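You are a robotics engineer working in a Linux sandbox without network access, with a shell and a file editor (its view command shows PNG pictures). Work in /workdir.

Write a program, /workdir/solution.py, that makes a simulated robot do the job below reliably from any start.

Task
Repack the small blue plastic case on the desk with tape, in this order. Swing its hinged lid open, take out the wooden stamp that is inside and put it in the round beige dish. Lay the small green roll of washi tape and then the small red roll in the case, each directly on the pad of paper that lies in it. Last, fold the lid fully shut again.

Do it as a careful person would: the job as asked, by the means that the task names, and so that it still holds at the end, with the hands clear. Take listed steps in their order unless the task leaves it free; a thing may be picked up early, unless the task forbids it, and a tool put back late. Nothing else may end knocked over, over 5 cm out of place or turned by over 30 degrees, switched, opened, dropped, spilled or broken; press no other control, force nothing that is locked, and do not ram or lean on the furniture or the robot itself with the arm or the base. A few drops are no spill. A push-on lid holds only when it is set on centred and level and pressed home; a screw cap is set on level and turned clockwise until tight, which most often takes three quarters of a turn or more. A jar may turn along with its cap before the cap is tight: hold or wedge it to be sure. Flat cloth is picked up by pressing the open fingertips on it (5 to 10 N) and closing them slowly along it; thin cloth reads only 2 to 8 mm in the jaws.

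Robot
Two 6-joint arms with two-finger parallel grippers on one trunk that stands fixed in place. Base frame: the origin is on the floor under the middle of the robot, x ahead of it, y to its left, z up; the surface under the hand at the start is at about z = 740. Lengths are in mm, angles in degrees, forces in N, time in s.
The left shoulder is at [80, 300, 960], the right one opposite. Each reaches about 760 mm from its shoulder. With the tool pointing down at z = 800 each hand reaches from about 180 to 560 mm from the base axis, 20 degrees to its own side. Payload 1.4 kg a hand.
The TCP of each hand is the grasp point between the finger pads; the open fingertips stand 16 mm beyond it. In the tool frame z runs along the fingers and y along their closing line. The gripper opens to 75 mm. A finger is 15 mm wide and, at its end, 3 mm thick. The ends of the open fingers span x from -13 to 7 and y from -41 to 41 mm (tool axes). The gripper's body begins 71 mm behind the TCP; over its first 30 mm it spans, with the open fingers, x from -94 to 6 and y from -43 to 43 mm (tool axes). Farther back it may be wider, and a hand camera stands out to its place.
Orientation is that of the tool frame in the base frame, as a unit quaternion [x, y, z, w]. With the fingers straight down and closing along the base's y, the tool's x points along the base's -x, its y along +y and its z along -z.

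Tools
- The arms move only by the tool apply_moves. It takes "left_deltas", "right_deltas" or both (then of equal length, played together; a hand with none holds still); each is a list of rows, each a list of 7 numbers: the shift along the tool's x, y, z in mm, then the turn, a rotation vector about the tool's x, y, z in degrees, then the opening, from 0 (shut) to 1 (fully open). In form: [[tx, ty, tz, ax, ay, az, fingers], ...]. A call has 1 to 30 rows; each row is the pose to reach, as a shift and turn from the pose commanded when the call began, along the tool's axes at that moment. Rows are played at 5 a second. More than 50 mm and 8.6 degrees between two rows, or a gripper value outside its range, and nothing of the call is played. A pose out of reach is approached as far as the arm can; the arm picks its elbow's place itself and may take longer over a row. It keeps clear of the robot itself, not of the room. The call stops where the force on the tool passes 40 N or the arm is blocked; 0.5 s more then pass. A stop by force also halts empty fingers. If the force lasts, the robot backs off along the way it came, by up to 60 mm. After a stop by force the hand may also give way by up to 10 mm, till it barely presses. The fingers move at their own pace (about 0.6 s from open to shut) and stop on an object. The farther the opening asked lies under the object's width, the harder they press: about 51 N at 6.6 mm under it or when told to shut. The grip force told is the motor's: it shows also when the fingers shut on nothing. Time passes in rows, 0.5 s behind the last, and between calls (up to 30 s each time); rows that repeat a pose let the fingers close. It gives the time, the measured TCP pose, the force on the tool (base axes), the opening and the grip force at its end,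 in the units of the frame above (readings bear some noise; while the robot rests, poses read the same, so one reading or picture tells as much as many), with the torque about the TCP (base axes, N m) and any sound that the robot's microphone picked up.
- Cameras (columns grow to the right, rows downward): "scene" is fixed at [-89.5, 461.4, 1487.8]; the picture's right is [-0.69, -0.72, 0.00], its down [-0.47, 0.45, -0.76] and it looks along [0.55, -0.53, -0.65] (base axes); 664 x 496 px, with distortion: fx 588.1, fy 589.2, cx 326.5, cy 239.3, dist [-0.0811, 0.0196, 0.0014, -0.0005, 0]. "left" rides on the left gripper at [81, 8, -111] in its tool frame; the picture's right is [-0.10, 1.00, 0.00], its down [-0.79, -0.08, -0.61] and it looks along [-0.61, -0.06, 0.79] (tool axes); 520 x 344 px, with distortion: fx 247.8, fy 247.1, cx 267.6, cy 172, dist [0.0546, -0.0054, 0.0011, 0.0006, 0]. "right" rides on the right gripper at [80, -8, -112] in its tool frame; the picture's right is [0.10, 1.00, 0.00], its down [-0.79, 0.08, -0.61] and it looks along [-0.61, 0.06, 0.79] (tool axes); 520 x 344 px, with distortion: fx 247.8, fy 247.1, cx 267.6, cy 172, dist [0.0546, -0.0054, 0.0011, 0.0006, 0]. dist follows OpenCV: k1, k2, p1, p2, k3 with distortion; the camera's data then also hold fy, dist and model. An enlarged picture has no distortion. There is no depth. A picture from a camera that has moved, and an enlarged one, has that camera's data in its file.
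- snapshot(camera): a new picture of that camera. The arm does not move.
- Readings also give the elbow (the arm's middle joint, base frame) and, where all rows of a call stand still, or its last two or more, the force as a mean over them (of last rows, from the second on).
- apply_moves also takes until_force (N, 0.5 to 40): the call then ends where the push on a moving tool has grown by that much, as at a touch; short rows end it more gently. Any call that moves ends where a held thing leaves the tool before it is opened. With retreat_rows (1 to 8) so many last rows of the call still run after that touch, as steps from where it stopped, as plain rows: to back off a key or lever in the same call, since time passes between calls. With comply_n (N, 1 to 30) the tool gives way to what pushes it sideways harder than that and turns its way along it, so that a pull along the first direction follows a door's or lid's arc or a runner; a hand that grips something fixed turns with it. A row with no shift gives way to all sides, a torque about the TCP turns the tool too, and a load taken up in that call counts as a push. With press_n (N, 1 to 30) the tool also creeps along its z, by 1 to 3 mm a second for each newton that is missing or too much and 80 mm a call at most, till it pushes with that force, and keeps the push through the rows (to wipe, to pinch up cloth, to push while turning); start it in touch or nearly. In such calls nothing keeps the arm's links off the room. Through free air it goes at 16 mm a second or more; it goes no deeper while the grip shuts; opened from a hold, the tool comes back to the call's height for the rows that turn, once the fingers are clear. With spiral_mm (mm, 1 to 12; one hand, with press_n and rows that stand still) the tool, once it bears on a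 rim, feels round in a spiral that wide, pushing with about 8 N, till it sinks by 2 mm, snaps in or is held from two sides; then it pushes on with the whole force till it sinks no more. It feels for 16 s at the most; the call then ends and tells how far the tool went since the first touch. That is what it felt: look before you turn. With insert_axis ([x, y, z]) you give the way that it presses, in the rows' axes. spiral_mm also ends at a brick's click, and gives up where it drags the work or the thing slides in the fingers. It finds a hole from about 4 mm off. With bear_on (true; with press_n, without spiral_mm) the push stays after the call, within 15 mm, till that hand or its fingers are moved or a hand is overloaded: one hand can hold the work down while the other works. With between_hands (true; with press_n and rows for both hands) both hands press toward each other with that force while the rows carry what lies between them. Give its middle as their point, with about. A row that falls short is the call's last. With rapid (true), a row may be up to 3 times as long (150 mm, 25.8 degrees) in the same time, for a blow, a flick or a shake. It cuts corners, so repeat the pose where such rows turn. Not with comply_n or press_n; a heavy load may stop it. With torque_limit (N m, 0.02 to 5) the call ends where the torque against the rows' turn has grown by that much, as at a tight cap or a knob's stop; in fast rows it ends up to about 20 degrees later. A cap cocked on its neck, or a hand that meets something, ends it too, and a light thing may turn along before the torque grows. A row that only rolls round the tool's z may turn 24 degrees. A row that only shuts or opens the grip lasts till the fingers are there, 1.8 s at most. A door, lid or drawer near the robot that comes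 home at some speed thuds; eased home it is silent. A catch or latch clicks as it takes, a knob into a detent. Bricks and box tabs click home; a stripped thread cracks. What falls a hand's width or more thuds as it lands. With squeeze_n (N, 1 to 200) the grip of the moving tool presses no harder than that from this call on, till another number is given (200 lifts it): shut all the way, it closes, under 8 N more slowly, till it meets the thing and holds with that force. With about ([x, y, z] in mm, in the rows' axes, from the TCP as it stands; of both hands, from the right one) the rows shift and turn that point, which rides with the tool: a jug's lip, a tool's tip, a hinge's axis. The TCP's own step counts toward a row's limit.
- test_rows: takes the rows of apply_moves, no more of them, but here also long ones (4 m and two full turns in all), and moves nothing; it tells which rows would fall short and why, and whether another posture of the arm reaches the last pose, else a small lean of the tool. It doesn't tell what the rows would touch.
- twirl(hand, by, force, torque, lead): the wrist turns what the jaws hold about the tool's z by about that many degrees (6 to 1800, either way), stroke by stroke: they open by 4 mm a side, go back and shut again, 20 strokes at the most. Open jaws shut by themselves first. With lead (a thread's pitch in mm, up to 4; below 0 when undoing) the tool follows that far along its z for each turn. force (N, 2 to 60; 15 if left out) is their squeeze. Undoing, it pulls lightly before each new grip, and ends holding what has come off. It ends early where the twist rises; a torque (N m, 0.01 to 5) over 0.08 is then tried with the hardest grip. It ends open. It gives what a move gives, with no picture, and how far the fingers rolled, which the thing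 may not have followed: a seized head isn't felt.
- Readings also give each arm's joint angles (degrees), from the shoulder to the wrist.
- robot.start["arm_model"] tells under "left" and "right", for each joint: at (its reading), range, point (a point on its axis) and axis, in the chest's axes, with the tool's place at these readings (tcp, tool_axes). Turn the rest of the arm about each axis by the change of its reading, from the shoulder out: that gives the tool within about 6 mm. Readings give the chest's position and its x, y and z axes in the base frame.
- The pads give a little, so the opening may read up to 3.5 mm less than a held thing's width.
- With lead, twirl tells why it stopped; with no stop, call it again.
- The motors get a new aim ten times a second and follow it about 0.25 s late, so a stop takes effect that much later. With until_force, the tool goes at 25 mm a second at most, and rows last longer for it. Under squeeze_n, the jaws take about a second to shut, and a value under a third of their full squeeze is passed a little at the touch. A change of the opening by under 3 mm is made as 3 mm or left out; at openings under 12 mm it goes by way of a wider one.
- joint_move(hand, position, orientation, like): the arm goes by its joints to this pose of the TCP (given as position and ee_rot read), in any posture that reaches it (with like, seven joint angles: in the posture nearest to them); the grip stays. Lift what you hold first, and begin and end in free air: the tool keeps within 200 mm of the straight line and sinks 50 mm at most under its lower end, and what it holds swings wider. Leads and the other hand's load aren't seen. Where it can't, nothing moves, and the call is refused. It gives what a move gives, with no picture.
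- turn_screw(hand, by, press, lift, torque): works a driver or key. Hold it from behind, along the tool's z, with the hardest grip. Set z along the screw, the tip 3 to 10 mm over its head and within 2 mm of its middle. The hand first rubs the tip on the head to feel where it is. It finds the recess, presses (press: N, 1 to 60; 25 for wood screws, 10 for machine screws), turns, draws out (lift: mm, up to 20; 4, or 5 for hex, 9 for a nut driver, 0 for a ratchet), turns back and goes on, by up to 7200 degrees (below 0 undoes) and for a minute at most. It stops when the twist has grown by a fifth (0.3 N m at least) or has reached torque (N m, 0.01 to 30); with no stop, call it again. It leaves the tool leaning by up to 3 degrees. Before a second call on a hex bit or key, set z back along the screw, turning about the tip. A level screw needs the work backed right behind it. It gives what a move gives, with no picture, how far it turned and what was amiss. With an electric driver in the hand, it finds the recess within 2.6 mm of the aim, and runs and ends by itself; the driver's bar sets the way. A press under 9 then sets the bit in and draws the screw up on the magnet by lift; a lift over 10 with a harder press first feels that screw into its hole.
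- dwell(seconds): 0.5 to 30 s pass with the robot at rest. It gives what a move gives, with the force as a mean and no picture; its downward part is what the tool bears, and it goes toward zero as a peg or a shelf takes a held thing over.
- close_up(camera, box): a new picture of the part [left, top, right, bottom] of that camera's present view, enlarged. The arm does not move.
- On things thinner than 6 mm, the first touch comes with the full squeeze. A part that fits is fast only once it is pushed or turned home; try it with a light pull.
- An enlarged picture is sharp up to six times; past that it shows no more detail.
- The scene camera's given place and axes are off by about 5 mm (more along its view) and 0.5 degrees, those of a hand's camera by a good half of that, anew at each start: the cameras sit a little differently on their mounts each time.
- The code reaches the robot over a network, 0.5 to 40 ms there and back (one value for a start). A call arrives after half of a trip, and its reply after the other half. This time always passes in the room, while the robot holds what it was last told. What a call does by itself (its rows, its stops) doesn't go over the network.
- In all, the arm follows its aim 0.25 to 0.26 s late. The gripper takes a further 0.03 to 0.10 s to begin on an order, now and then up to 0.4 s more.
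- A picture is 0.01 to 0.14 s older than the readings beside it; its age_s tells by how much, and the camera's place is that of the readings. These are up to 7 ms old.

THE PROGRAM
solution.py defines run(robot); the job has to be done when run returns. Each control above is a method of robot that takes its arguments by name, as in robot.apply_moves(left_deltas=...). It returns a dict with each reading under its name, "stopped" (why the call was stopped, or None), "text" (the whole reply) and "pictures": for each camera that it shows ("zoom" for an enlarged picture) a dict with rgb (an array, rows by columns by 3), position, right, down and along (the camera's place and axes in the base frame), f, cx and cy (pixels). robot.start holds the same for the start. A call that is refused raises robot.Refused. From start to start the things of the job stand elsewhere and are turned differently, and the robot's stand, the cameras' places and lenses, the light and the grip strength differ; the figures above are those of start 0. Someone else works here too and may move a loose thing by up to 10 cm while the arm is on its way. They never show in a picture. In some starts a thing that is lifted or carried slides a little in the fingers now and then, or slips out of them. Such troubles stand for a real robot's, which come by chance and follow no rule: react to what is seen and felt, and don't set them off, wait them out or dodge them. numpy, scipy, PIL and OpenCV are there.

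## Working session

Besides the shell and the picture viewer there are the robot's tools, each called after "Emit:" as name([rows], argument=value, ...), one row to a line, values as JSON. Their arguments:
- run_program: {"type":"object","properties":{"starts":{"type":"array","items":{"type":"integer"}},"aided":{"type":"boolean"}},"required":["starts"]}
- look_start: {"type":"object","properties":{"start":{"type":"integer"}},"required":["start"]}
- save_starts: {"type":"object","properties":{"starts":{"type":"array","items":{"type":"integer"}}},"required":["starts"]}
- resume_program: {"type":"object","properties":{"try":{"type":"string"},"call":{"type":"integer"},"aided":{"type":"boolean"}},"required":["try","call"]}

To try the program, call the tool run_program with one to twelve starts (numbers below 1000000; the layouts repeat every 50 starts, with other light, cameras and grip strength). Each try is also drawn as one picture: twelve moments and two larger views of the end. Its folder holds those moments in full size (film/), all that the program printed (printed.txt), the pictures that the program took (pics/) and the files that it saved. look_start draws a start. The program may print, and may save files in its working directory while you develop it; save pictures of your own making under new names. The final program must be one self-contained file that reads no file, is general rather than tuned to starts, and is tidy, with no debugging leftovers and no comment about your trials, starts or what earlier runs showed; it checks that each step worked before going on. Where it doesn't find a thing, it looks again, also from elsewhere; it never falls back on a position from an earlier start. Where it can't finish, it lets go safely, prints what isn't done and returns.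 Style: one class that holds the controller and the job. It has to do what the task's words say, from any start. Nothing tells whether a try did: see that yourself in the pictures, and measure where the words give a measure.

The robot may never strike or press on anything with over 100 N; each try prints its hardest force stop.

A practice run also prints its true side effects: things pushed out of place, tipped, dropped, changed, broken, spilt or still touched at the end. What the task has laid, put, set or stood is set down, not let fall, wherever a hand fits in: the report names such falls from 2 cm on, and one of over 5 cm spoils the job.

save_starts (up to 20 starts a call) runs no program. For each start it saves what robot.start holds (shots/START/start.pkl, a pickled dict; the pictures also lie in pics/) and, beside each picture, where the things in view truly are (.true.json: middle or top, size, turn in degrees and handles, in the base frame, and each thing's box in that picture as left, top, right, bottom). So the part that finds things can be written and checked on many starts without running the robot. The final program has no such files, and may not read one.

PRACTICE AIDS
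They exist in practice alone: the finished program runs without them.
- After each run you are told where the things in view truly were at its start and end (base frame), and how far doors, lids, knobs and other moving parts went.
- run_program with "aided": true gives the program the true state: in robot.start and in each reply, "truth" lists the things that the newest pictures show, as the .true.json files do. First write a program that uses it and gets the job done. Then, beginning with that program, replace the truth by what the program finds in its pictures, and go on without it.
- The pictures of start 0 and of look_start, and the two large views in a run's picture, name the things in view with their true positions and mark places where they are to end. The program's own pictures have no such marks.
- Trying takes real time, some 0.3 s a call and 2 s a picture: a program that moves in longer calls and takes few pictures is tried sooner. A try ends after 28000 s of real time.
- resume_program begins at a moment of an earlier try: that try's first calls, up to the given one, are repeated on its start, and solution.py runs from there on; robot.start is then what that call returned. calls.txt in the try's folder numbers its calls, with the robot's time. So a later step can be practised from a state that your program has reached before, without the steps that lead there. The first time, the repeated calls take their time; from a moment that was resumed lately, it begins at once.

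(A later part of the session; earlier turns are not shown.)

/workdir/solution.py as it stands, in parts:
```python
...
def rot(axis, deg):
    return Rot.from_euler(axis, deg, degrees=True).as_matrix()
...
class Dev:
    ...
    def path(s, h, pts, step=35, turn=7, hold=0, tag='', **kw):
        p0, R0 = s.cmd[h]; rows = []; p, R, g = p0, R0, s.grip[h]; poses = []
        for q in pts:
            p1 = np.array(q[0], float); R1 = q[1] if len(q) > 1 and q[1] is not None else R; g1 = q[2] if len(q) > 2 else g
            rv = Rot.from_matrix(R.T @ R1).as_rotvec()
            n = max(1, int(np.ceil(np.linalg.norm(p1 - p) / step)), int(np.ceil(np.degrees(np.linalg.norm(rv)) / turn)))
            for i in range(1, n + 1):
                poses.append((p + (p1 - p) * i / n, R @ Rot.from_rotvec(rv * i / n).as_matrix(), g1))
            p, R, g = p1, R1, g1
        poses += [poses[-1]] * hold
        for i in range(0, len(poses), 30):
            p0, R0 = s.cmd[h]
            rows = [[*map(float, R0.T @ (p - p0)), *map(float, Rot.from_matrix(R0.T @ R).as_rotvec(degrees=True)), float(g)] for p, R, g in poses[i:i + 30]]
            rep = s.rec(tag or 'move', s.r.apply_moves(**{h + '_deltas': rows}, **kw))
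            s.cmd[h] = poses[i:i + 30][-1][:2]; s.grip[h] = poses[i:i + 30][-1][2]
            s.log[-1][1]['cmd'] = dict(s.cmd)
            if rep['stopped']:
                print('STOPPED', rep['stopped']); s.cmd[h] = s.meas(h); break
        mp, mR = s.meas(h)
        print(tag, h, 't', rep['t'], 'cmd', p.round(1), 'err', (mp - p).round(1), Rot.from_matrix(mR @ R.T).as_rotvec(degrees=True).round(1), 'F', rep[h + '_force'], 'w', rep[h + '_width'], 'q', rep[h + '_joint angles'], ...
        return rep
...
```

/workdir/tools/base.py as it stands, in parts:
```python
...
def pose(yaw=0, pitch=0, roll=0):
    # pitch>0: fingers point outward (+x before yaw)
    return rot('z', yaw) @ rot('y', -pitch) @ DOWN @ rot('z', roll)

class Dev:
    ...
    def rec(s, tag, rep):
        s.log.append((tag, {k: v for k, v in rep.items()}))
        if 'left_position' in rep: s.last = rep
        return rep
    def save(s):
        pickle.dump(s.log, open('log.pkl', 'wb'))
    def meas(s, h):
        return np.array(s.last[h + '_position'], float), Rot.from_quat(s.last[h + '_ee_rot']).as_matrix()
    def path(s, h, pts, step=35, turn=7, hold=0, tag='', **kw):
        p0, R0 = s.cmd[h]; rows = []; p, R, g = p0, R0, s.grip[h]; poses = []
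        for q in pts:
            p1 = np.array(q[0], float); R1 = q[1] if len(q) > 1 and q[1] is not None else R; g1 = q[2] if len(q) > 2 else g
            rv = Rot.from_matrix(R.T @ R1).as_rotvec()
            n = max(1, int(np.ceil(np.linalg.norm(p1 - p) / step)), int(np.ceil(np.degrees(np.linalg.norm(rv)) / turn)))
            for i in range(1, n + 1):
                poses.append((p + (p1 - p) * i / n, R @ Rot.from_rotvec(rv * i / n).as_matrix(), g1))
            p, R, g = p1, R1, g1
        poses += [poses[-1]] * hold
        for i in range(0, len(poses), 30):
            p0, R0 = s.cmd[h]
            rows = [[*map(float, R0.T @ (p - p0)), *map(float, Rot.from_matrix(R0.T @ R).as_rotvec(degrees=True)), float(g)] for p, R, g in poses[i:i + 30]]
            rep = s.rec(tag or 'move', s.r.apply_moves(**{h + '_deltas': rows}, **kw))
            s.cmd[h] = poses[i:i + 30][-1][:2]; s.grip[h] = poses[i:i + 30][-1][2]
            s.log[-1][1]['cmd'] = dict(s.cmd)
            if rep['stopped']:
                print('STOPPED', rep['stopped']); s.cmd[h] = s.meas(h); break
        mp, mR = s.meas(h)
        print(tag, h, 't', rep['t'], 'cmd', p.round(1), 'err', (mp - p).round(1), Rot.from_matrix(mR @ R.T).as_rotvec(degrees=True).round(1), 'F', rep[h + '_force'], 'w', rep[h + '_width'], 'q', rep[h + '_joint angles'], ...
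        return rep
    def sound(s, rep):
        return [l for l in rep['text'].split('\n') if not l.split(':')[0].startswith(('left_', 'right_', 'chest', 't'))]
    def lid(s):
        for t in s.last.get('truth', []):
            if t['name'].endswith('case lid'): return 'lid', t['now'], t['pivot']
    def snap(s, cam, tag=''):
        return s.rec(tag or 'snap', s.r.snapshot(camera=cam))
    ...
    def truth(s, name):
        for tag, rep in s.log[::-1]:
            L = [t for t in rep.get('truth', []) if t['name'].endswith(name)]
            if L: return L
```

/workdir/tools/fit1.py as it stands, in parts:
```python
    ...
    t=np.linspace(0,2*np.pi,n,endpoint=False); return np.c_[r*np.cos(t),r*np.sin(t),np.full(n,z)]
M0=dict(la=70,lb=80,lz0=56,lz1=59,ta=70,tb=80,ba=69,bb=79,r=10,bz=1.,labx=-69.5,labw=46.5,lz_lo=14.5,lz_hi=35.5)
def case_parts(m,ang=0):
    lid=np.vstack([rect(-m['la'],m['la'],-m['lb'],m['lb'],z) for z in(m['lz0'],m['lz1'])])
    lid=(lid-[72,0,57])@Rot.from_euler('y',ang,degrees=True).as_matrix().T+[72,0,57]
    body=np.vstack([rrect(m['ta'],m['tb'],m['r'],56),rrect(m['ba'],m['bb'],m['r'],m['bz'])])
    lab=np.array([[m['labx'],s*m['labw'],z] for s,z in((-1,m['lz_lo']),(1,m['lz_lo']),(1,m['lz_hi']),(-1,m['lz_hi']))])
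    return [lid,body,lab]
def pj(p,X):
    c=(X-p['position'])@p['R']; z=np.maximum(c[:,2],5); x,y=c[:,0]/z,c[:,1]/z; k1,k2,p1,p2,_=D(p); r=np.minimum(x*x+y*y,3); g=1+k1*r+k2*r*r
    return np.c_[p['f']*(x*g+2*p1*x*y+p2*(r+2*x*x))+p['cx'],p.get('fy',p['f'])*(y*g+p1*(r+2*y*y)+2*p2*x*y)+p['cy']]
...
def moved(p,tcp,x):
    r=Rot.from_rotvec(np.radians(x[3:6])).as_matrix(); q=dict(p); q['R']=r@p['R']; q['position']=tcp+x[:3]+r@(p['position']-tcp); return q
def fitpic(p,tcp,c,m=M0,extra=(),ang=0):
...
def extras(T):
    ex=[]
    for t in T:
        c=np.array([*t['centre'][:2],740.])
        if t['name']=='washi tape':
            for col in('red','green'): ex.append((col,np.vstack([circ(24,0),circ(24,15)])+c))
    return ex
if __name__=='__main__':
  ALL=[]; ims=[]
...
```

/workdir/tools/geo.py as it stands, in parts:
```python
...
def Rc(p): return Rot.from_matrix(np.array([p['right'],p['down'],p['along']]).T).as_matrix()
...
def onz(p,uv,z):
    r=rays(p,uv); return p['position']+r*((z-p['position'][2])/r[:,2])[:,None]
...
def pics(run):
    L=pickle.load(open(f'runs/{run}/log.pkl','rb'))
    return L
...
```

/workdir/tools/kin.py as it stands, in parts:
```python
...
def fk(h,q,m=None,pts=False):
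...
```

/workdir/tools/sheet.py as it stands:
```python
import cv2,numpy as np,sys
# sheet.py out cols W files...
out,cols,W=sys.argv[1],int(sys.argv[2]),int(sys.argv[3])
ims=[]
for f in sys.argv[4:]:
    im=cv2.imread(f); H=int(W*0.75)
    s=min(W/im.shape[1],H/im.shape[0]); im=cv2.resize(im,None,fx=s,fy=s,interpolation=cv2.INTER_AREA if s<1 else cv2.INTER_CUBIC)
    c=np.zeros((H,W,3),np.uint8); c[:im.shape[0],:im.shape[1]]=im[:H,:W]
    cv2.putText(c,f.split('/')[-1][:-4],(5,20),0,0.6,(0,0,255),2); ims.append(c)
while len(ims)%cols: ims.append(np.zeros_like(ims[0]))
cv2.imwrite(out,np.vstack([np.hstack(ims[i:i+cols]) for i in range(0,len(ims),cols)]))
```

View /workdir/view/m.png

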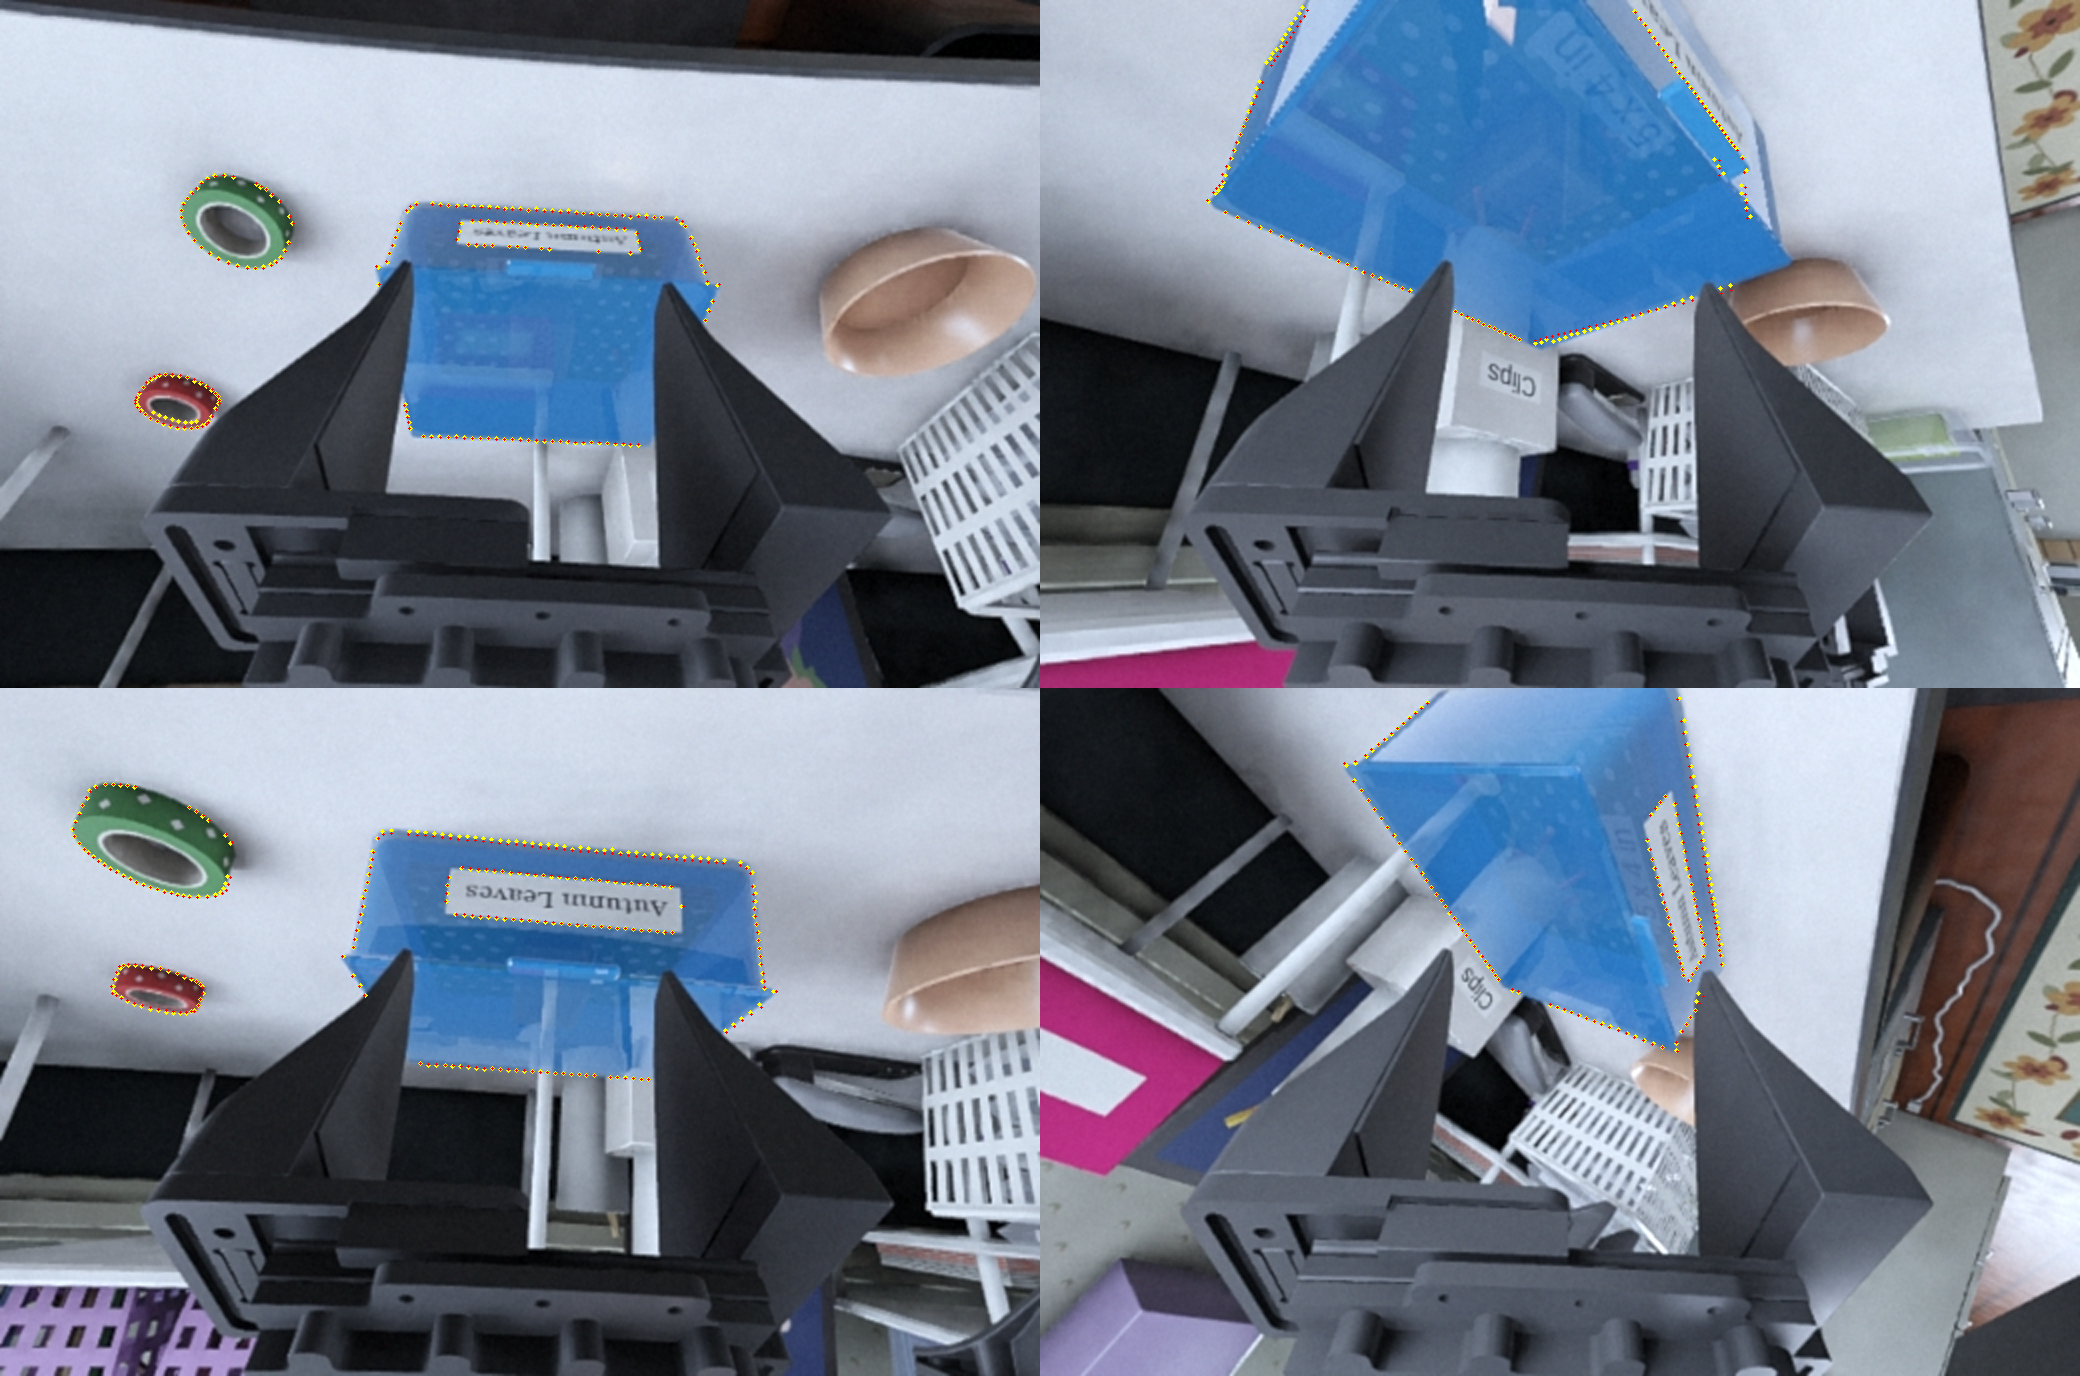

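```bash
cd /workdir; cat > tools/bundle1.py <<'E'
import sys; sys.path.insert(0,'/workdir/tools')
from fit1 import *
import kin
ALL=pickle.load(open('view/all.pkl','rb'))
good=[a for i,a in enumerate(ALL) if i%10 in (1,2,3,4,7,8) and i!=57]
m=dict(M0); keys=[k for k in m if k not in('lz0',)]
for it in range(3):
    fits=[]
    for run,h,p,tcp,c,x,obs,mv in good:
        T=pics(run)[0][1]['truth']; ex=extras(T); x,q,obs,res,S,E=fitpic(p,tcp,c,m,ex); p=dict(p); p['R']=Rc(p); fits.append((p,tcp,c,x,obs,ex))
    def f(v):
        mm=dict(m); mm.update(zip(keys,v[:len(keys)])); cp=case_parts(mm); out=[(v[:len(keys)]-[M0[k] for k in keys])/2]
        for i,(p,tcp,c,x,obs,ex) in enumerate(fits):
            parts=[a+c for a in cp]+[e[1] for e in ex]; q=moved(p,tcp,v[len(keys)+6*i:][:6])
            S=np.vstack([parts[k][I]*(1-T[:,None])+parts[k][J]*T[:,None] for k,I,J,T,e,n in obs]); E=np.vstack([o[4] for o in obs]); N=np.vstack([o[5] for o in obs])
            out.append(((pj(q,S)-E)*N).sum(1))
        return np.concatenate(out)
    v0=np.r_[[m[k] for k in keys],np.concatenate([a[3] for a in fits])]
    from scipy.sparse import lil_matrix
    n=[sum(len(o[1]) for o in a[4]) for a in fits]; Sp=lil_matrix((len(keys)+sum(n),len(v0))); Sp[:,:len(keys)]=1; r=len(keys)
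    for i,k in enumerate(n): Sp[r:r+k,len(keys)+6*i:len(keys)+6*i+6]=1; r+=k
    s=least_squares(f,v0,loss='cauchy',f_scale=.5,jac_sparsity=Sp,max_nfev=30,x_scale='jac'); m.update(zip(keys,s.x[:len(keys)])); print({k:round(float(v),1) for k,v in m.items()},np.median(abs(s.fun)))
X=s.x[len(keys):].reshape(-1,6)
for key in sorted(set(a[:2] for a in good)):
    idx=[i for i,a in enumerate(good) if a[:2]==key]; h=key[1]
    Q=[np.array(good[i][7][h+'_joint angles'])[kin.J] for i in idx]
    def g(d):
        o=[]
        for i,q in zip(idx,Q):
            a,A=kin.fk(h,q); b,B=kin.fk(h,q+d[:6]); o.append(np.r_[b-a+A@d[6:9]-X[i,:3],3*(Rot.from_matrix(B@A.T).as_rotvec(degrees=True)-X[i,3:])])
        return np.r_[np.concatenate(o),d[:6]/2,d[6:]/2]
    t=least_squares(g,np.zeros(9)); print(key,t.x)
    for i,r in zip(idx,t.fun[:-9].reshape(-1,6)): print('     ',X[i],r/[1,1,1,3,3,3])
E
time python3 tools/bundle1.py
```

```text
{'la': 69.6, 'lb': 79.2, 'lz0': 56.0, 'lz1': 59.0, 'ta': 69.9, 'tb': 79.6, 'ba': 69.3, 'bb': 79.5, 'r': 10.5, 'bz': 0.5, 'labx': -69.6, 'labw': 46.1, 'lz_lo': 14.9, 'lz_hi': 35.9} 0.25078617748792664
{'la': 69.2, 'lb': 79.0, 'lz0': 56.0, 'lz1': 59.0, 'ta': 70.2, 'tb': 79.5, 'ba': 69.2, 'bb': 79.8, 'r': 11.1, 'bz': -0.1, 'labx': -69.9, 'labw': 45.8, 'lz_lo': 15.3, 'lz_hi': 36.3} 0.22207489065091474
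{'la': 69.1, 'lb': 79.0, 'lz0': 56.0, 'lz1': 58.9, 'ta': 70.4, 'tb': 79.4, 'ba': 69.1, 'bb': 79.9, 'r': 11.5, 'bz': -0.1, 'labx': -70.1, 'labw': 45.8, 'lz_lo': 15.5, 'lz_hi': 36.6} 0.21109117643281283
('006_start0', 'left') [-0.2  0.2 -0.4  0.8  1.6  0.3 -3.8  1.2  0.5]
      [ 7.6  5.7  0.9  1.6 -0.9  1. ] [-0.6  0.1 -0.7 -0.1  0.1 -0.4]
      [ 7.4  6.6  1.5  1.3 -0.9  0.9] [-0.3 -0.9  0.1  0.   0.  -0.1]
      [ 7.2  6.7  2.1  1.1 -0.7  1. ] [-0.3 -1.2  0.5  0.1 -0.1 -0. ]
      [ 5.9  5.2  1.8  1.3 -0.9  0.8] [ 1.2  0.5 -0.  -0.1  0.1  0. ]
      [ 6.5  2.3  1.6  1.4 -0.6  1.1] [-0.2  1.  -0.3 -0.1  0.1  0.1]
      [ 4.2  1.   2.8  0.9 -0.7  0.9] [0.2 0.6 0.4 0.1 0.1 0.4]
('006_start0', 'right') [-1.3 -0.7  1.4 -0.4 -1.4 -0.   0.5 -0.1 -0.8]
      [ 0.9 -6.6  0.9  0.4  1.  -1.5] [-0.9  0.  -1.1  0.2  0.3  0.5]
      [ 0.3 -8.2 -1.5  0.4  1.1 -1. ] [-0.5  0.7  0.1  0.1  0.2  0.1]
      [ 0.2 -8.8 -2.9  0.3  1.1 -0.7] [-0.3  0.7  0.8  0.1  0.1 -0.1]
      [-1.8 -6.5 -1.7  0.4  1.  -0.8] [ 1.6 -1.   0.1  0.1  0.3 -0.1]
      [-1.  -8.  -1.2  0.7  1.4 -0.4] [-0.2  0.4 -1.  -0.2 -0.3 -0.1]
      [ 0.3 -8.5 -4.8  0.5  1.3  0.3] [-0.1 -0.2  1.3 -0.3 -0.2 -0.7]
('006_start21', 'left') [ 2.8 -2.4  3.5 -5.5  1.2  4.   0.3  3.2 -0.6]
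      [ -8.3 -16.4   2.7  -4.3  -3.7   1.8] [ 0.2 -1.4  0.8  0.8  0.1 -0.4]
      [ -9.3 -16.7   5.8  -4.7  -3.4   1.4] [-0.5 -0.6  0.7  0.1 -0.1 -0.2]
      [-10.3 -16.1   8.4  -5.   -2.8   1.3] [-0.8 -0.1  0.1 -0.4 -0.4 -0.3]
      [-11.4 -18.4   5.9  -4.7  -3.4   1.3] [ 1.6  1.2  0.3 -0.  -0.  -0.1]
      [-13.2 -12.7  12.   -5.6  -3.1   0.5] [ 1.   0.5 -1.9 -0.4  1.   0.3]
('006_start21', 'right') [-0.9  0.8 -1.   2.   0.  -3.7  3.7  2.7 -1.1]
      [-1.5 -6.8  1.4 -1.9  1.2  2.7] [-1.1 -0.9 -1.6  0.1  0.2  0. ]
      [-1.9 -8.1 -2.  -2.7  1.2  2.5] [-0.1  0.4 -0.2 -0.1  0.1 -0.1]
      [-1.  -8.1 -3.6 -3.1  1.2  2.2] [-0.5  0.6  0.  -0.2  0.1 -0.1]
      [-3.2 -5.9 -2.2 -2.7  1.   2.6] [ 1.1 -1.7 -0.  -0.1  0.3 -0.2]
      [-1.6 -9.3 -4.5 -2.7  0.7  2.3] [-0.  -0.   1.5  0.2 -0.5 -0.1]
      [  1.7 -11.2  -4.6  -3.9   0.8   1.8] [-0.5  1.3  0.2  0.1 -0.4 -0.1]
('006_start4', 'left') [-0.5  0.1  0.4 -0.2 -0.5  0.7  2.5  2.1  0.8]
      [-1.9  3.8 -2.5 -0.1  0.6  1.6] [ 0.3  0.2 -1.2 -0.2  0.  -0.5]
      [-1.1  5.1 -5.5 -0.4  0.5  1.3] [-0.4 -0.7  1.  -0.   0.1 -0.3]
      [-0.3  5.6 -5.6 -0.5  0.7  1. ] [-1.  -1.   0.6 -0.  -0.1 -0.2]
      [-2.9  2.9 -4.7 -0.3  0.5  0.9] [ 1.5  1.4  0.1 -0.2  0.1  0.1]
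      [-0.4  5.9 -4.5 -0.8  0.4  0.5] [ 0.  -0.9 -0.1  0.3  0.4  0.3]
      [ 1.7  4.8 -3.8 -0.4  0.6  0.1] [-0.2  0.9 -0.1 -0.1  0.1  0.5]
('006_start4', 'right') [-1.6  1.5 -1.1  1.9 -1.  -0.2  3.  -1.2  1.2]
      [  0.7 -11.9  -2.7  -0.6   2.5  -1.6] [-1.6  0.6 -4.4 -0.  -0.1  0.3]
      [ -0.2 -12.4 -11.4  -1.2   1.2  -1.2] [-0.   0.7  2.1  0.3  1.2  0.1]
      [  1.7 -12.7 -14.5  -1.3   1.2  -0.8] [-1.   1.   3.7  0.3  1.1 -0.2]
      [ -2.2 -10.6  -8.3  -0.9   1.7  -0.5] [ 2.3 -0.8 -1.1 -0.   0.6 -0.6]
      [  1.3 -10.9  -7.5  -0.4   3.3  -1.1] [-0.3 -0.5 -1.6 -0.2 -0.9  0.2]
      [  4.9 -11.7 -12.7  -0.6   3.   -0.3] [-0.4 -0.3  2.1 -0.6 -0.8 -0.5]
real	0m23.998s
user	0m23.364s
sys	0m0.507s
```

```bash
cd /workdir; python3 - <<'E'
import re
b=open('tools/base.py').read()
b=b.replace("""print(tag, h, 't', rep['t'], 'cmd', p.round(1), 'err', (mp - p).round(1), Rot.from_matrix(mR @ R.T).as_rotvec(degrees=True).round(1), 'F', rep[h + '_force'], 'w', rep[h + '_width'], 'q', rep[h + '_joint angles'], list(rep.get('pictures', {})), s.lid(), s.sound(rep))""",
"""s.say(tag, h[0], rep['t'], 'cmd', p.round(0), 'err', (mp - p).round(1), 'F', rep[h + '_force'], 'w', rep[h + '_width'], rep[h + '_grip_force'], s.lid(), *s.sound(rep))""")
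b=b.replace("print('STOPPED'","s.say('STOPPED'").replace("('left_', 'right_', 'chest', 't')","('left', 'right', 'chest', 't')")
b=b.replace("    def save(s):","    def say(s,*a):\n        print(*a,file=open('out.txt','a'))\n    def save(s):")
b=b.replace("return 'lid', t['now'], t['pivot']","return f\"lid {t['now']} {t['pivot']} {t['axis']}\"")
open('tools/base.py','w').write(b)
g=open('tools/geo.py').read(); f=open('tools/fit1.py').read().split("if __name__")[0].split('\n',2)[2]
f=f.replace("M0=dict(la=70,lb=80,lz0=56,lz1=59,ta=70,tb=80,ba=69,bb=79,r=10,bz=1.,labx=-69.5,labw=46.5,lz_lo=14.5,lz_hi=35.5)","M0=dict(la=69.5,lb=79.5,lz0=56,lz1=59,ta=70,tb=79.7,ba=69.6,bb=79.7,r=11.5,bz=0.,labx=-70.1,labw=45.8,lz_lo=15.4,lz_hi=36.5)")
open('tools/exp.py','w').write(b+g+f+'''
class Exp(Dev):
    def calib(s,h,ang=0):
        tcp,_=s.meas(h); p=s.snap(h)['pictures'][h]
        x,q,obs,res,S,E=fitpic(p,tcp,s.c,extra=extras(s.r.start['truth']),ang=ang); s.dx=x; s.say('calib',x,len(res)); return x
    def read(s,p,R):
        return s.c+p-s.dx[:3], Rot.from_rotvec(-np.radians(s.dx[3:])).as_matrix()@R
    def go(s,h,pts,settle=0,**kw):
        P=[(*s.read(np.array(q[0],float),q[1]),*q[2:]) for q in pts]
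        kw.setdefault('hold',1)
        r=s.path(h,P,**kw)
        for i in range(settle):
            e=P[-1][0]-s.meas(h)[0]
            if np.linalg.norm(e)<1.5: break
            r=s.path(h,[(s.cmd[h][0]+e,s.cmd[h][1])],hold=1,tag='settle')
        s.say('      at',(s.meas(h)[0]+s.dx[:3]-s.c).round(1),'want',np.round(pts[-1][0],1))
        return r
def onlid(a,r,n=0):
    a=np.radians(a); return np.array([72-r*np.cos(a)+n*np.sin(a),0,57+r*np.sin(a)+n*np.cos(a)])
''')
E
cat tools/exp.py > solution.py; cat >> solution.py <<'E'
def run(robot):
    d = Exp(robot); h='right'; d.dx=np.zeros(6)
    d.c = np.array(d.truth('paper pad')[0]['centre']); d.c[2] = 740
    R=pose(0,35)
    d.go(h,[([-110,-40,150],pose(20,20)),([-115,0,100],R,0.8)],hold=2); d.calib(h)
    d.go(h,[([-105,0,75],R,0.8)],hold=2); d.calib(h)
    d.go(h,[([-95,0,58],R,0.8)],hold=2,settle=2); d.snap(h)
    d.go(h,[([-85.5,0,58],R,0.8)],hold=2,settle=2,step=4); d.snap(h)
    p=d.cmd[h][0]; d.path(h,[(p,None,0.)],hold=4,squeeze_n=20); d.snap(h)
    off=np.array([-85.5,0,58])-onlid(0,146)
    for a in (5,10,15,20,30):
        d.go(h,[(onlid(a,146)+off,R,0.)],step=5); d.snap(h)
    d.path(h,[(d.cmd[h][0],None,0.8)],hold=6); d.snap(h); d.say(d.lid())
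    d.rec('dwell',robot.dwell(seconds=3)); d.snap('scene'); d.say(d.lid())
    d.save()
E
```

```text
(no output)
```

Emit:
run_program(starts=[0], aided=true)

```text
start 0: the program ran to its end; ended at 28 s after 28 calls; force stops 0; side effects: none; picture: runs/007_start0/film.png
truly, at the start (base frame, mm): autumn leaves project case lid middle [409.0, 20.0, 798.0], turned to -0.0 degrees (shut 0.0, open 170.0); rubber stamp middle [410.0, 20.0, 771.0], turned -180.0 degrees; sorting dish middle [378.0, 229.0, 758.0], turned -152.0 degrees; washi tape middle [357.0, -144.0, 747.0], turned 161.0 degrees; paper pad middle [410.0, 20.0, 750.0], turned -90.0 degrees; washi tape middle [522.0, -246.0, 747.0], turned 97.0 degrees; sequin packet middle [486.0, 435.0, 875.0], turned 179.0 degrees; sequin packet middle [482.0, 437.0, 846.0], turned 180.0 degrees; class card middle [350.0, -380.0, 741.0], turned -180.0 degrees; sequin packet middle [486.0, 436.0, 817.0], turned 178.0 degrees; basket middle [485.0, 440.0, 802.0], turned -90.0 degrees; sequin packet middle [481.0, 443.0, 788.0], turned -179.0 degrees; sequin packet middle [482.0, 439.0, 759.0], turned -178.0 degrees; stapler arm middle [585.0, 289.0, 781.0], turned to -0.0 degrees (shut 0.0, open 9.0); stapler middle [585.0, 290.0, 756.0], turned -100.0 degrees; gel pen middle [616.0, -336.0, 1006.0], turned -177.0 degrees
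truly, at the end (base frame, mm): autumn leaves project case lid middle [404.0, 9.0, 798.0], turned to -0.0 degrees (shut 0.0, open 170.0); rubber stamp middle [404.0, 14.0, 771.0], turned 170.0 degrees; sorting dish middle [378.0, 229.0, 758.0], turned -152.0 degrees; washi tape middle [357.0, -144.0, 747.0], turned 161.0 degrees; paper pad middle [402.0, 9.0, 750.0], turned -89.0 degrees; washi tape middle [522.0, -246.0, 747.0], turned 97.0 degrees; project case middle [405.0, 9.0, 768.0], turned -87.0 degrees; sequin packet middle [486.0, 435.0, 875.0], turned 179.0 degrees; sequin packet middle [482.0, 437.0, 846.0], turned 180.0 degrees; sequin packet middle [486.0, 436.0, 817.0], turned 178.0 degrees; basket middle [485.0, 440.0, 802.0], turned -90.0 degrees; sequin packet middle [481.0, 443.0, 788.0], turned -179.0 degrees; sequin packet middle [482.0, 439.0, 759.0], turned -178.0 degrees; stapler arm middle [585.0, 289.0, 781.0], turned to -0.0 degrees (shut 0.0, open 9.0); stapler middle [585.0, 290.0, 756.0], turned -100.0 degrees; pen cup middle [610.0, 155.0, 890.0], turned 180.0 degrees
truly, parts that move: autumn leaves project case lid turns from 0 (shut) to 170 (open) degrees: -0 at the start, -0 to -0 on the way, -0 at the end; stapler arm turns from 0 (shut) to 9 (open) degrees: -0 at the start, -0 to -0 on the way, -0 at the end
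```

```bash
cd /workdir; R=$(ls -d runs/* | tail -1); cat $R/out.txt; python3 tools/sheet.py view/m.png 4 495 $(ls $R/pics/*.png | grep -v 000_ | tail -8)
```

```text
 r 3.5 cmd [295.  20. 840.] err [3. 0. 4.] F [0.2, 0.1, 1.2] w 60.0 0.1 lid -0.0 [482.0, 20.0, 797.0] [0.0, 1.0, 0.0]
      at [-112.    0.  104.] want [-115    0  100]
calib [-0.2 -8.7 -2.4  0.4  1.  -0.6] 256
 r 4.4 cmd [305.  29. 817.] err [-4.  -5.5  6.7] F [-0.6, -1.9, 1.7] w 60.0 0.0 lid -0.0 [482.0, 20.0, 797.0] [0.0, 1.0, 0.0]
      at [-109.    -5.5   81.7] want [-105    0   75]
calib [-0.2 -8.9 -2.5  0.4  1.1 -0.7] 200
 r 5.2 cmd [315.  29. 801.] err [-14.   -5.7  23.7] F [-1.2, -3.3, 0.8] w 60.0 0.0 lid -0.0 [482.0, 20.0, 797.0] [0.0, 1.0, 0.0]
settle r 5.9 cmd [329.  35. 777.] err [-28.  -11.2  47.3] F [-0.8, -2.1, -0.3] w 60.0 0.0 lid -0.0 [482.0, 20.0, 797.0] [0.0, 1.0, 0.0]
settle r 6.6 cmd [343.  40. 753.] err [-42.  -16.8  71. ] F [-1.1, -1.6, 0.8] w 60.0 0.1 lid -0.0 [482.0, 20.0, 797.0] [0.0, 1.0, 0.0]
      at [-109.    -5.6   81.7] want [-95   0  58]
 r 10.4 cmd [325.  29. 801.] err [-42.1 -16.3  64.8] F [1.1, -0.1, -3.2] w 60.0 0.0 lid -0.0 [482.0, 20.0, 797.0] [0.0, 1.0, 0.0]
settle r 11.7 cmd [367.  45. 736.] err [-43.4 -15.6  75.2] F [-1.9, -2.8, 1.3] w 60.0 0.1 lid -0.0 [482.0, 20.0, 797.0] [0.0, 1.0, 0.0]
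settle r 12.6 cmd [368.  44. 725.] err [-42.4 -12.   77.8] F [-0.9, 0.0, 2.9] w 60.0 0.0 lid -0.0 [482.0, 20.0, 797.0] [0.0, 1.0, 0.0]
      at [-84.5   3.6  60.6] want [-85.5   0.   58. ]
 r 15.1 cmd [368.  44. 725.] err [-42.4 -12.3  75.8] F [-1.4, -1.1, 1.5] w 39.4 17.4 lid -0.0 [483.0, 21.0, 797.0] [0.02, 1.0, 0.0]
 r 16.7 cmd [325.  29. 813.] err [-6.5 -3.3 -7. ] F [1.5, 3.8, -3.0] w 39.4 17.1 lid 0.0 [477.0, 12.0, 799.0] [0.03, 1.0, -0.02]
      at [-91.5  -3.3  63.8] want [-84.9   0.   70.7]
 r 18.0 cmd [327.  29. 826.] err [-11.   -7.3 -11.5] F [0.7, 0.5, -4.0] w 39.6 17.0 lid 0.0 [474.0, 9.0, 799.0] [0.03, 1.0, -0.03]
      at [-94.3  -7.3  71.9] want [-83.3   0.   83.4]
 r 19.3 cmd [330.  29. 838.] err [-16.2 -11.5 -16.4] F [0.4, 1.0, -5.3] w 39.6 18.1 lid -0.0 [469.0, 6.0, 800.0] [0.02, 1.0, -0.05]
      at [-96.7 -11.5  79.4] want [-80.5   0.   95.8]
 r 20.7 cmd [333.  29. 850.] err [-17.   -9.1 -16.8] F [-0.7, 0.6, -5.5] w 39.6 17.0 lid -0.0 [472.0, 10.0, 810.0] [0.01, 1.0, -0.04]
      at [-93.7  -9.1  91.2] want [-76.7   0.  107.9]
 r 22.6 cmd [344.  29. 874.] err [-16.9  -8.7 -17.2] F [-0.7, 0.5, -4.7] w 39.6 17.0 lid -0.0 [482.0, 12.0, 831.0] [0.01, 1.0, -0.04]
      at [-82.8  -8.7 113.8] want [-65.9   0.  131. ]
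 r 24.7 cmd [344.  29. 874.] err [-14.3  -6.8 -13.6] F [0.4, 1.2, -2.6] w 60.4 0.0 lid -0.0 [477.0, 12.0, 797.0] [-0.04, 1.0, 0.0]
lid -0.0 [477.0, 12.0, 797.0] [-0.04, 1.0, 0.0]
lid -0.0 [477.0, 12.0, 797.0] [-0.04, 1.0, 0.0]
```

View /workdir/view/m.png

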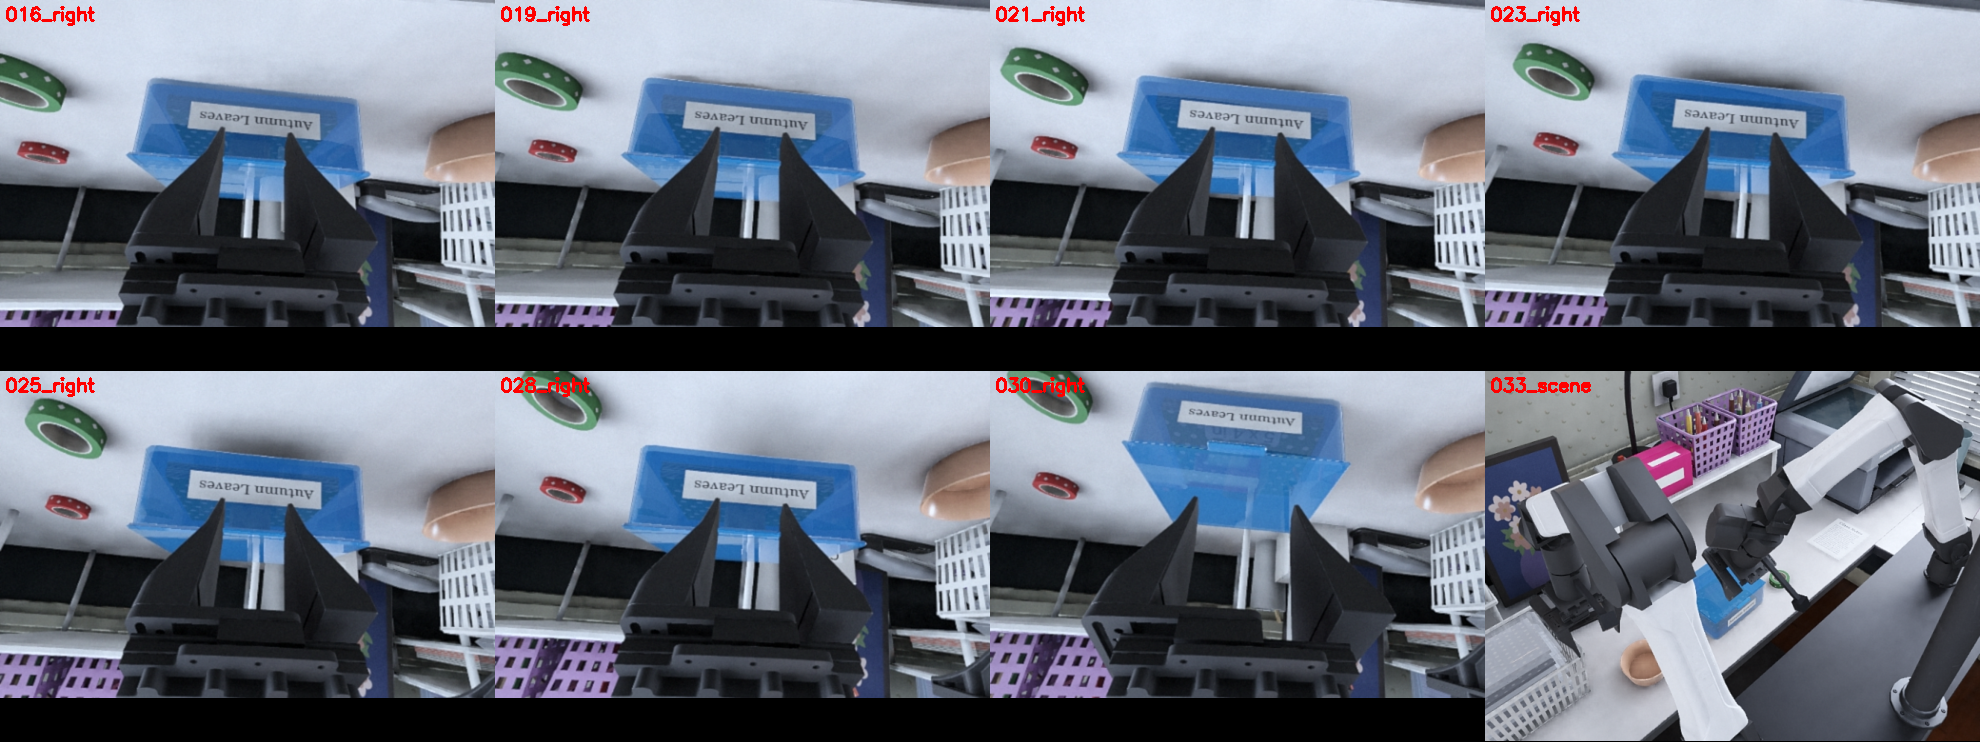

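```bash
cd /workdir; python3 - <<'E'
import sys; sys.path.insert(0,'tools')
from geo import *
L=pics('007_start0')
for tag,r in L[1:14]:
    if 'right_position' in r:
        print(tag,r['t'],r['stopped'],r['right_position'],r['right_joint angles'],r['cmd']['right'][0],[l for l in r['text'].split('\n') if not l.startswith(('left','chest','t:')) and l.split(':')[0] not in ('right_position','right_ee_rot','right_force','right_moment','right_width','right_grip_force','right_joint angles','right_elbow','right_mean force')])
print(L[3][1].keys())
d=pickle.load(open('shots/9/start.pkl','rb')); p=d['pictures']['scene']
print(onz(p,[[200,400],[560,352]],905))
E
```

```text
move 3.5 None [298.0, 20.0, 844.0] [60.6, 23.0, 0.0, 111.2, 26.5, 119.3, 55.4] [295.  20. 840.] ["right joints allow a turn about the tool's z of: [60.0, -180.0]"]
move 4.4 None [301.2, 23.2, 824.1] [60.6, 26.5, 0.0, 111.1, 23.6, 119.9, 55.4] [305.2  28.7 817.4] ["right hand out of reach, approached as far as the arm can: row 1 (row 1: the arm would meet the robot's body; short by 7.0 mm and 0.0 degrees)", "right joints allow a turn about the tool's z of: [60.0, -180.0]"]
move 5.2 None [301.2, 23.2, 824.2] [60.6, 26.5, 0.0, 111.1, 23.6, 119.9, 55.4] [315.2  28.9 800.5] ["right hand out of reach, approached as far as the arm can: row 1 (row 1: the arm would meet the robot's body; short by 19.0 mm and 0.0 degrees)", "right joints allow a turn about the tool's z of: [60.0, -180.0]"]
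settle 5.9 None [301.2, 23.3, 824.2] [60.6, 26.5, 0.0, 111.1, 23.6, 119.9, 55.4] [329.2  34.5 776.9] ["right hand out of reach, approached as far as the arm can: row 1 (row 1: the arm would meet the robot's body; short by 29.0 mm and 0.0 degrees)", "right joints allow a turn about the tool's z of: [60.0, -180.0]"]
settle 6.6 None [301.2, 23.3, 824.2] [60.6, 26.5, 0.0, 111.1, 23.6, 119.9, 55.4] [343.2  40.1 753.2] ["right hand out of reach, approached as far as the arm can: row 1 (row 1: the arm would meet the robot's body; short by 28.0 mm and 0.0 degrees)", "right joints allow a turn about the tool's z of: [60.0, -180.0]"]
move 10.4 None [282.6, 12.6, 865.3] [62.5, 19.1, 0.0, 111.0, 32.5, 120.7, 56.8] [324.7  28.9 800.5] ["right joints allow a turn about the tool's z of: [60.0, -140.0]"]
settle 11.7 None [323.4, 29.5, 811.0] [58.6, 30.9, 0.0, 108.2, 20.6, 120.1, 52.8] [366.8  45.1 735.8] ["right joints allow a turn about the tool's z of: [60.0, -180.0]"]
settle 12.6 None [325.7, 32.5, 803.1] [58.5, 32.2, 0.0, 108.2, 18.7, 119.9, 52.5] [368.1  44.5 725.3] ["right joints allow a turn about the tool's z of: [60.0, -180.0]"]
move 15.1 None [325.7, 32.2, 801.1] [58.5, 32.5, 0.0, 108.2, 18.4, 119.9, 52.5] [368.1  44.5 725.3] ["right joints allow a turn about the tool's z of: [60.0, -180.0]"]
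dict_keys(['stopped', 'text', 't', 'left_position', 'left_ee_rot', 'left_force', 'left_moment', 'left_width', 'left_grip_force', 'left_joint angles', 'left_elbow', 'right_position', 'right_ee_rot', 'right_force', 'right_moment', 'right_width', 'right_grip_force', 'right_joint angles', 'right_elbow', 'right hand out of reach, approached as far as the arm can', "right joints allow a turn about the tool's z of", 'chest position', 'chest axes', 'truth', 'pictures', 'cmd'])
[[ 173.   223.6  905. ]
 [ 168.1 -278.4  905. ]]
```

```bash
cd /workdir; python3 - <<'E'
b=open('tools/exp.py').read()
b=b.replace("""            if rep['stopped']:
                s.say('STOPPED', rep['stopped']); s.cmd[h] = s.meas(h); break""","""            short=[l for l in rep['text'].split('\\n') if 'out of reach' in l]
            if rep['stopped'] or short:
                s.say('STOPPED', rep['stopped'], short); s.cmd[h] = s.meas(h); break""")
b=b.replace("s.dx=x;","s.dx[h]=x;").replace("def read(s,p,R):","def read(s,h,p,R):").replace("s.dx[:3]","s.dx[h][:3]").replace("s.dx[3:]","s.dx[h][3:]").replace("s.read(np","s.read(h,np")
b=b.replace("s.c+p-s.dx[h][:3]","s.c+p-s.dx[h][:3]")
b+='''
def turned(a,p,R):
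    r=rot('y',a); return r@(np.array(p,float)-[72,0,57])+[72,0,57], r@R
def start(robot):
    d = Exp(robot); d.dx=dict(left=np.zeros(6),right=np.zeros(6))
    d.c = np.array(d.truth('paper pad')[0]['centre']); d.c[2] = 740
    return d
'''
open('tools/exp.py','w').write(b)
E
cat tools/exp.py > solution.py; cat >> solution.py <<'E'
def run(robot):
    d = start(robot)
    h='right'
    d.go(h,[([-110,-60,130],pose(20,25))],hold=2); d.calib(h)
    Rh=pose(70,45)
    d.go(h,[([-55,-150,110],Rh,0.),([-55,-115,50],Rh,0.)],hold=2); d.snap(h)
    h='left'; R=pose(0,35)
    d.go(h,[([-110,40,150],pose(-20,20)),([-110,0,100],R,0.8)],hold=2); d.calib(h)
    d.go(h,[([-100,0,75],R,0.8)],hold=2); d.calib(h)
    d.go(h,[([-95,0,58],R,0.8)],hold=2,settle=2); d.snap(h)
    d.go(h,[([-85.5,0,58],R,0.8)],hold=2,settle=2,step=4); d.snap(h)
    d.path(h,[(d.cmd[h][0],None,0.)],hold=4,squeeze_n=40); d.snap(h)
    for y in (-100,-90,-80,-70):
        d.go('right',[([-55+(y+115)*0.,y,48],Rh,0.)],step=5); d.say('   left',d.last['left_force'],d.last['left_position'])
    d.snap('scene')
    for a in (2,4,6,8,10,13,16,20):
        d.go(h,[(*turned(a,[-85.5,0,58],R),0.)],step=3,hold=2); d.snap(h); d.say(d.lid(),d.last['right_force'],d.last['left_moment'])
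    d.snap('scene')
    d.save()
E
```

```text
(no output)
```

Emit:
run_program(starts=[3], aided=true)

```text
start 3: the program ran to its end; ended at 33 s after 38 calls; force stops 0; side effects: project case was pushed out of place; project case lid is still touched; picture: runs/008_start3/film.png
truly, at the start (base frame, mm): autumn leaves project case lid middle [459.0, 20.0, 798.0], turned to -0.0 degrees (shut 0.0, open 170.0); rubber stamp middle [460.0, 20.0, 771.0], turned -180.0 degrees; sorting dish middle [399.0, 187.0, 758.0], turned 163.0 degrees; washi tape middle [410.0, -233.0, 747.0], turned -90.0 degrees; paper pad middle [460.0, 20.0, 750.0], turned -90.0 degrees; washi tape middle [489.0, -167.0, 747.0], turned 136.0 degrees; class card middle [400.0, -380.0, 741.0], turned -180.0 degrees; sequin packet middle [536.0, 435.0, 875.0], turned 179.0 degrees; sequin packet middle [532.0, 437.0, 846.0], turned 180.0 degrees; sequin packet middle [536.0, 436.0, 817.0], turned 178.0 degrees; basket middle [535.0, 440.0, 802.0], turned -90.0 degrees; sequin packet middle [531.0, 443.0, 788.0], turned -179.0 degrees; sequin packet middle [532.0, 439.0, 759.0], turned -178.0 degrees; stapler arm middle [635.0, 289.0, 781.0], turned to -0.0 degrees (shut 0.0, open 9.0); stapler middle [635.0, 290.0, 756.0], turned -100.0 degrees; coloured pencil middle [648.0, 164.0, 910.0], turned -176.0 degrees
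truly, at the end (base frame, mm): autumn leaves project case lid middle [469.0, 44.0, 820.0], turned to 0.0 degrees (shut 0.0, open 170.0); rubber stamp middle [463.0, 47.0, 793.0], turned -178.0 degrees; sorting dish middle [399.0, 187.0, 758.0], turned 163.0 degrees; washi tape middle [410.0, -233.0, 747.0], turned -90.0 degrees; paper pad middle [458.0, 48.0, 773.0], turned -89.0 degrees; washi tape middle [489.0, -167.0, 747.0], turned 136.0 degrees; project case middle [462.0, 47.0, 790.0], turned -89.0 degrees; coloured pencil middle [646.0, 148.0, 910.0], turned -117.0 degrees; coloured pencil middle [658.0, 140.0, 910.0], turned -56.0 degrees; coloured pencil middle [648.0, 164.0, 910.0], turned -176.0 degrees; pen cup middle [660.0, 155.0, 890.0], turned 180.0 degrees; clips carton middle [660.0, 150.0, 785.0], turned -90.0 degrees; coloured pencil middle [672.0, 146.0, 910.0], turned 4.0 degrees; coloured pencil middle [662.0, 170.0, 910.0], turned 124.0 degrees; gem box middle [665.0, -15.0, 982.0], turned -90.0 degrees; coloured pencil middle [674.0, 162.0, 910.0], turned 63.0 degrees
truly, parts that move: autumn leaves project case lid turns from 0 (shut) to 170 (open) degrees: -0 at the start, -0 to -0 on the way, 0 at the end; stapler arm turns from 0 (shut) to 9 (open) degrees: -0 at the start, -0 to -0 on the way, -0 at the end
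```

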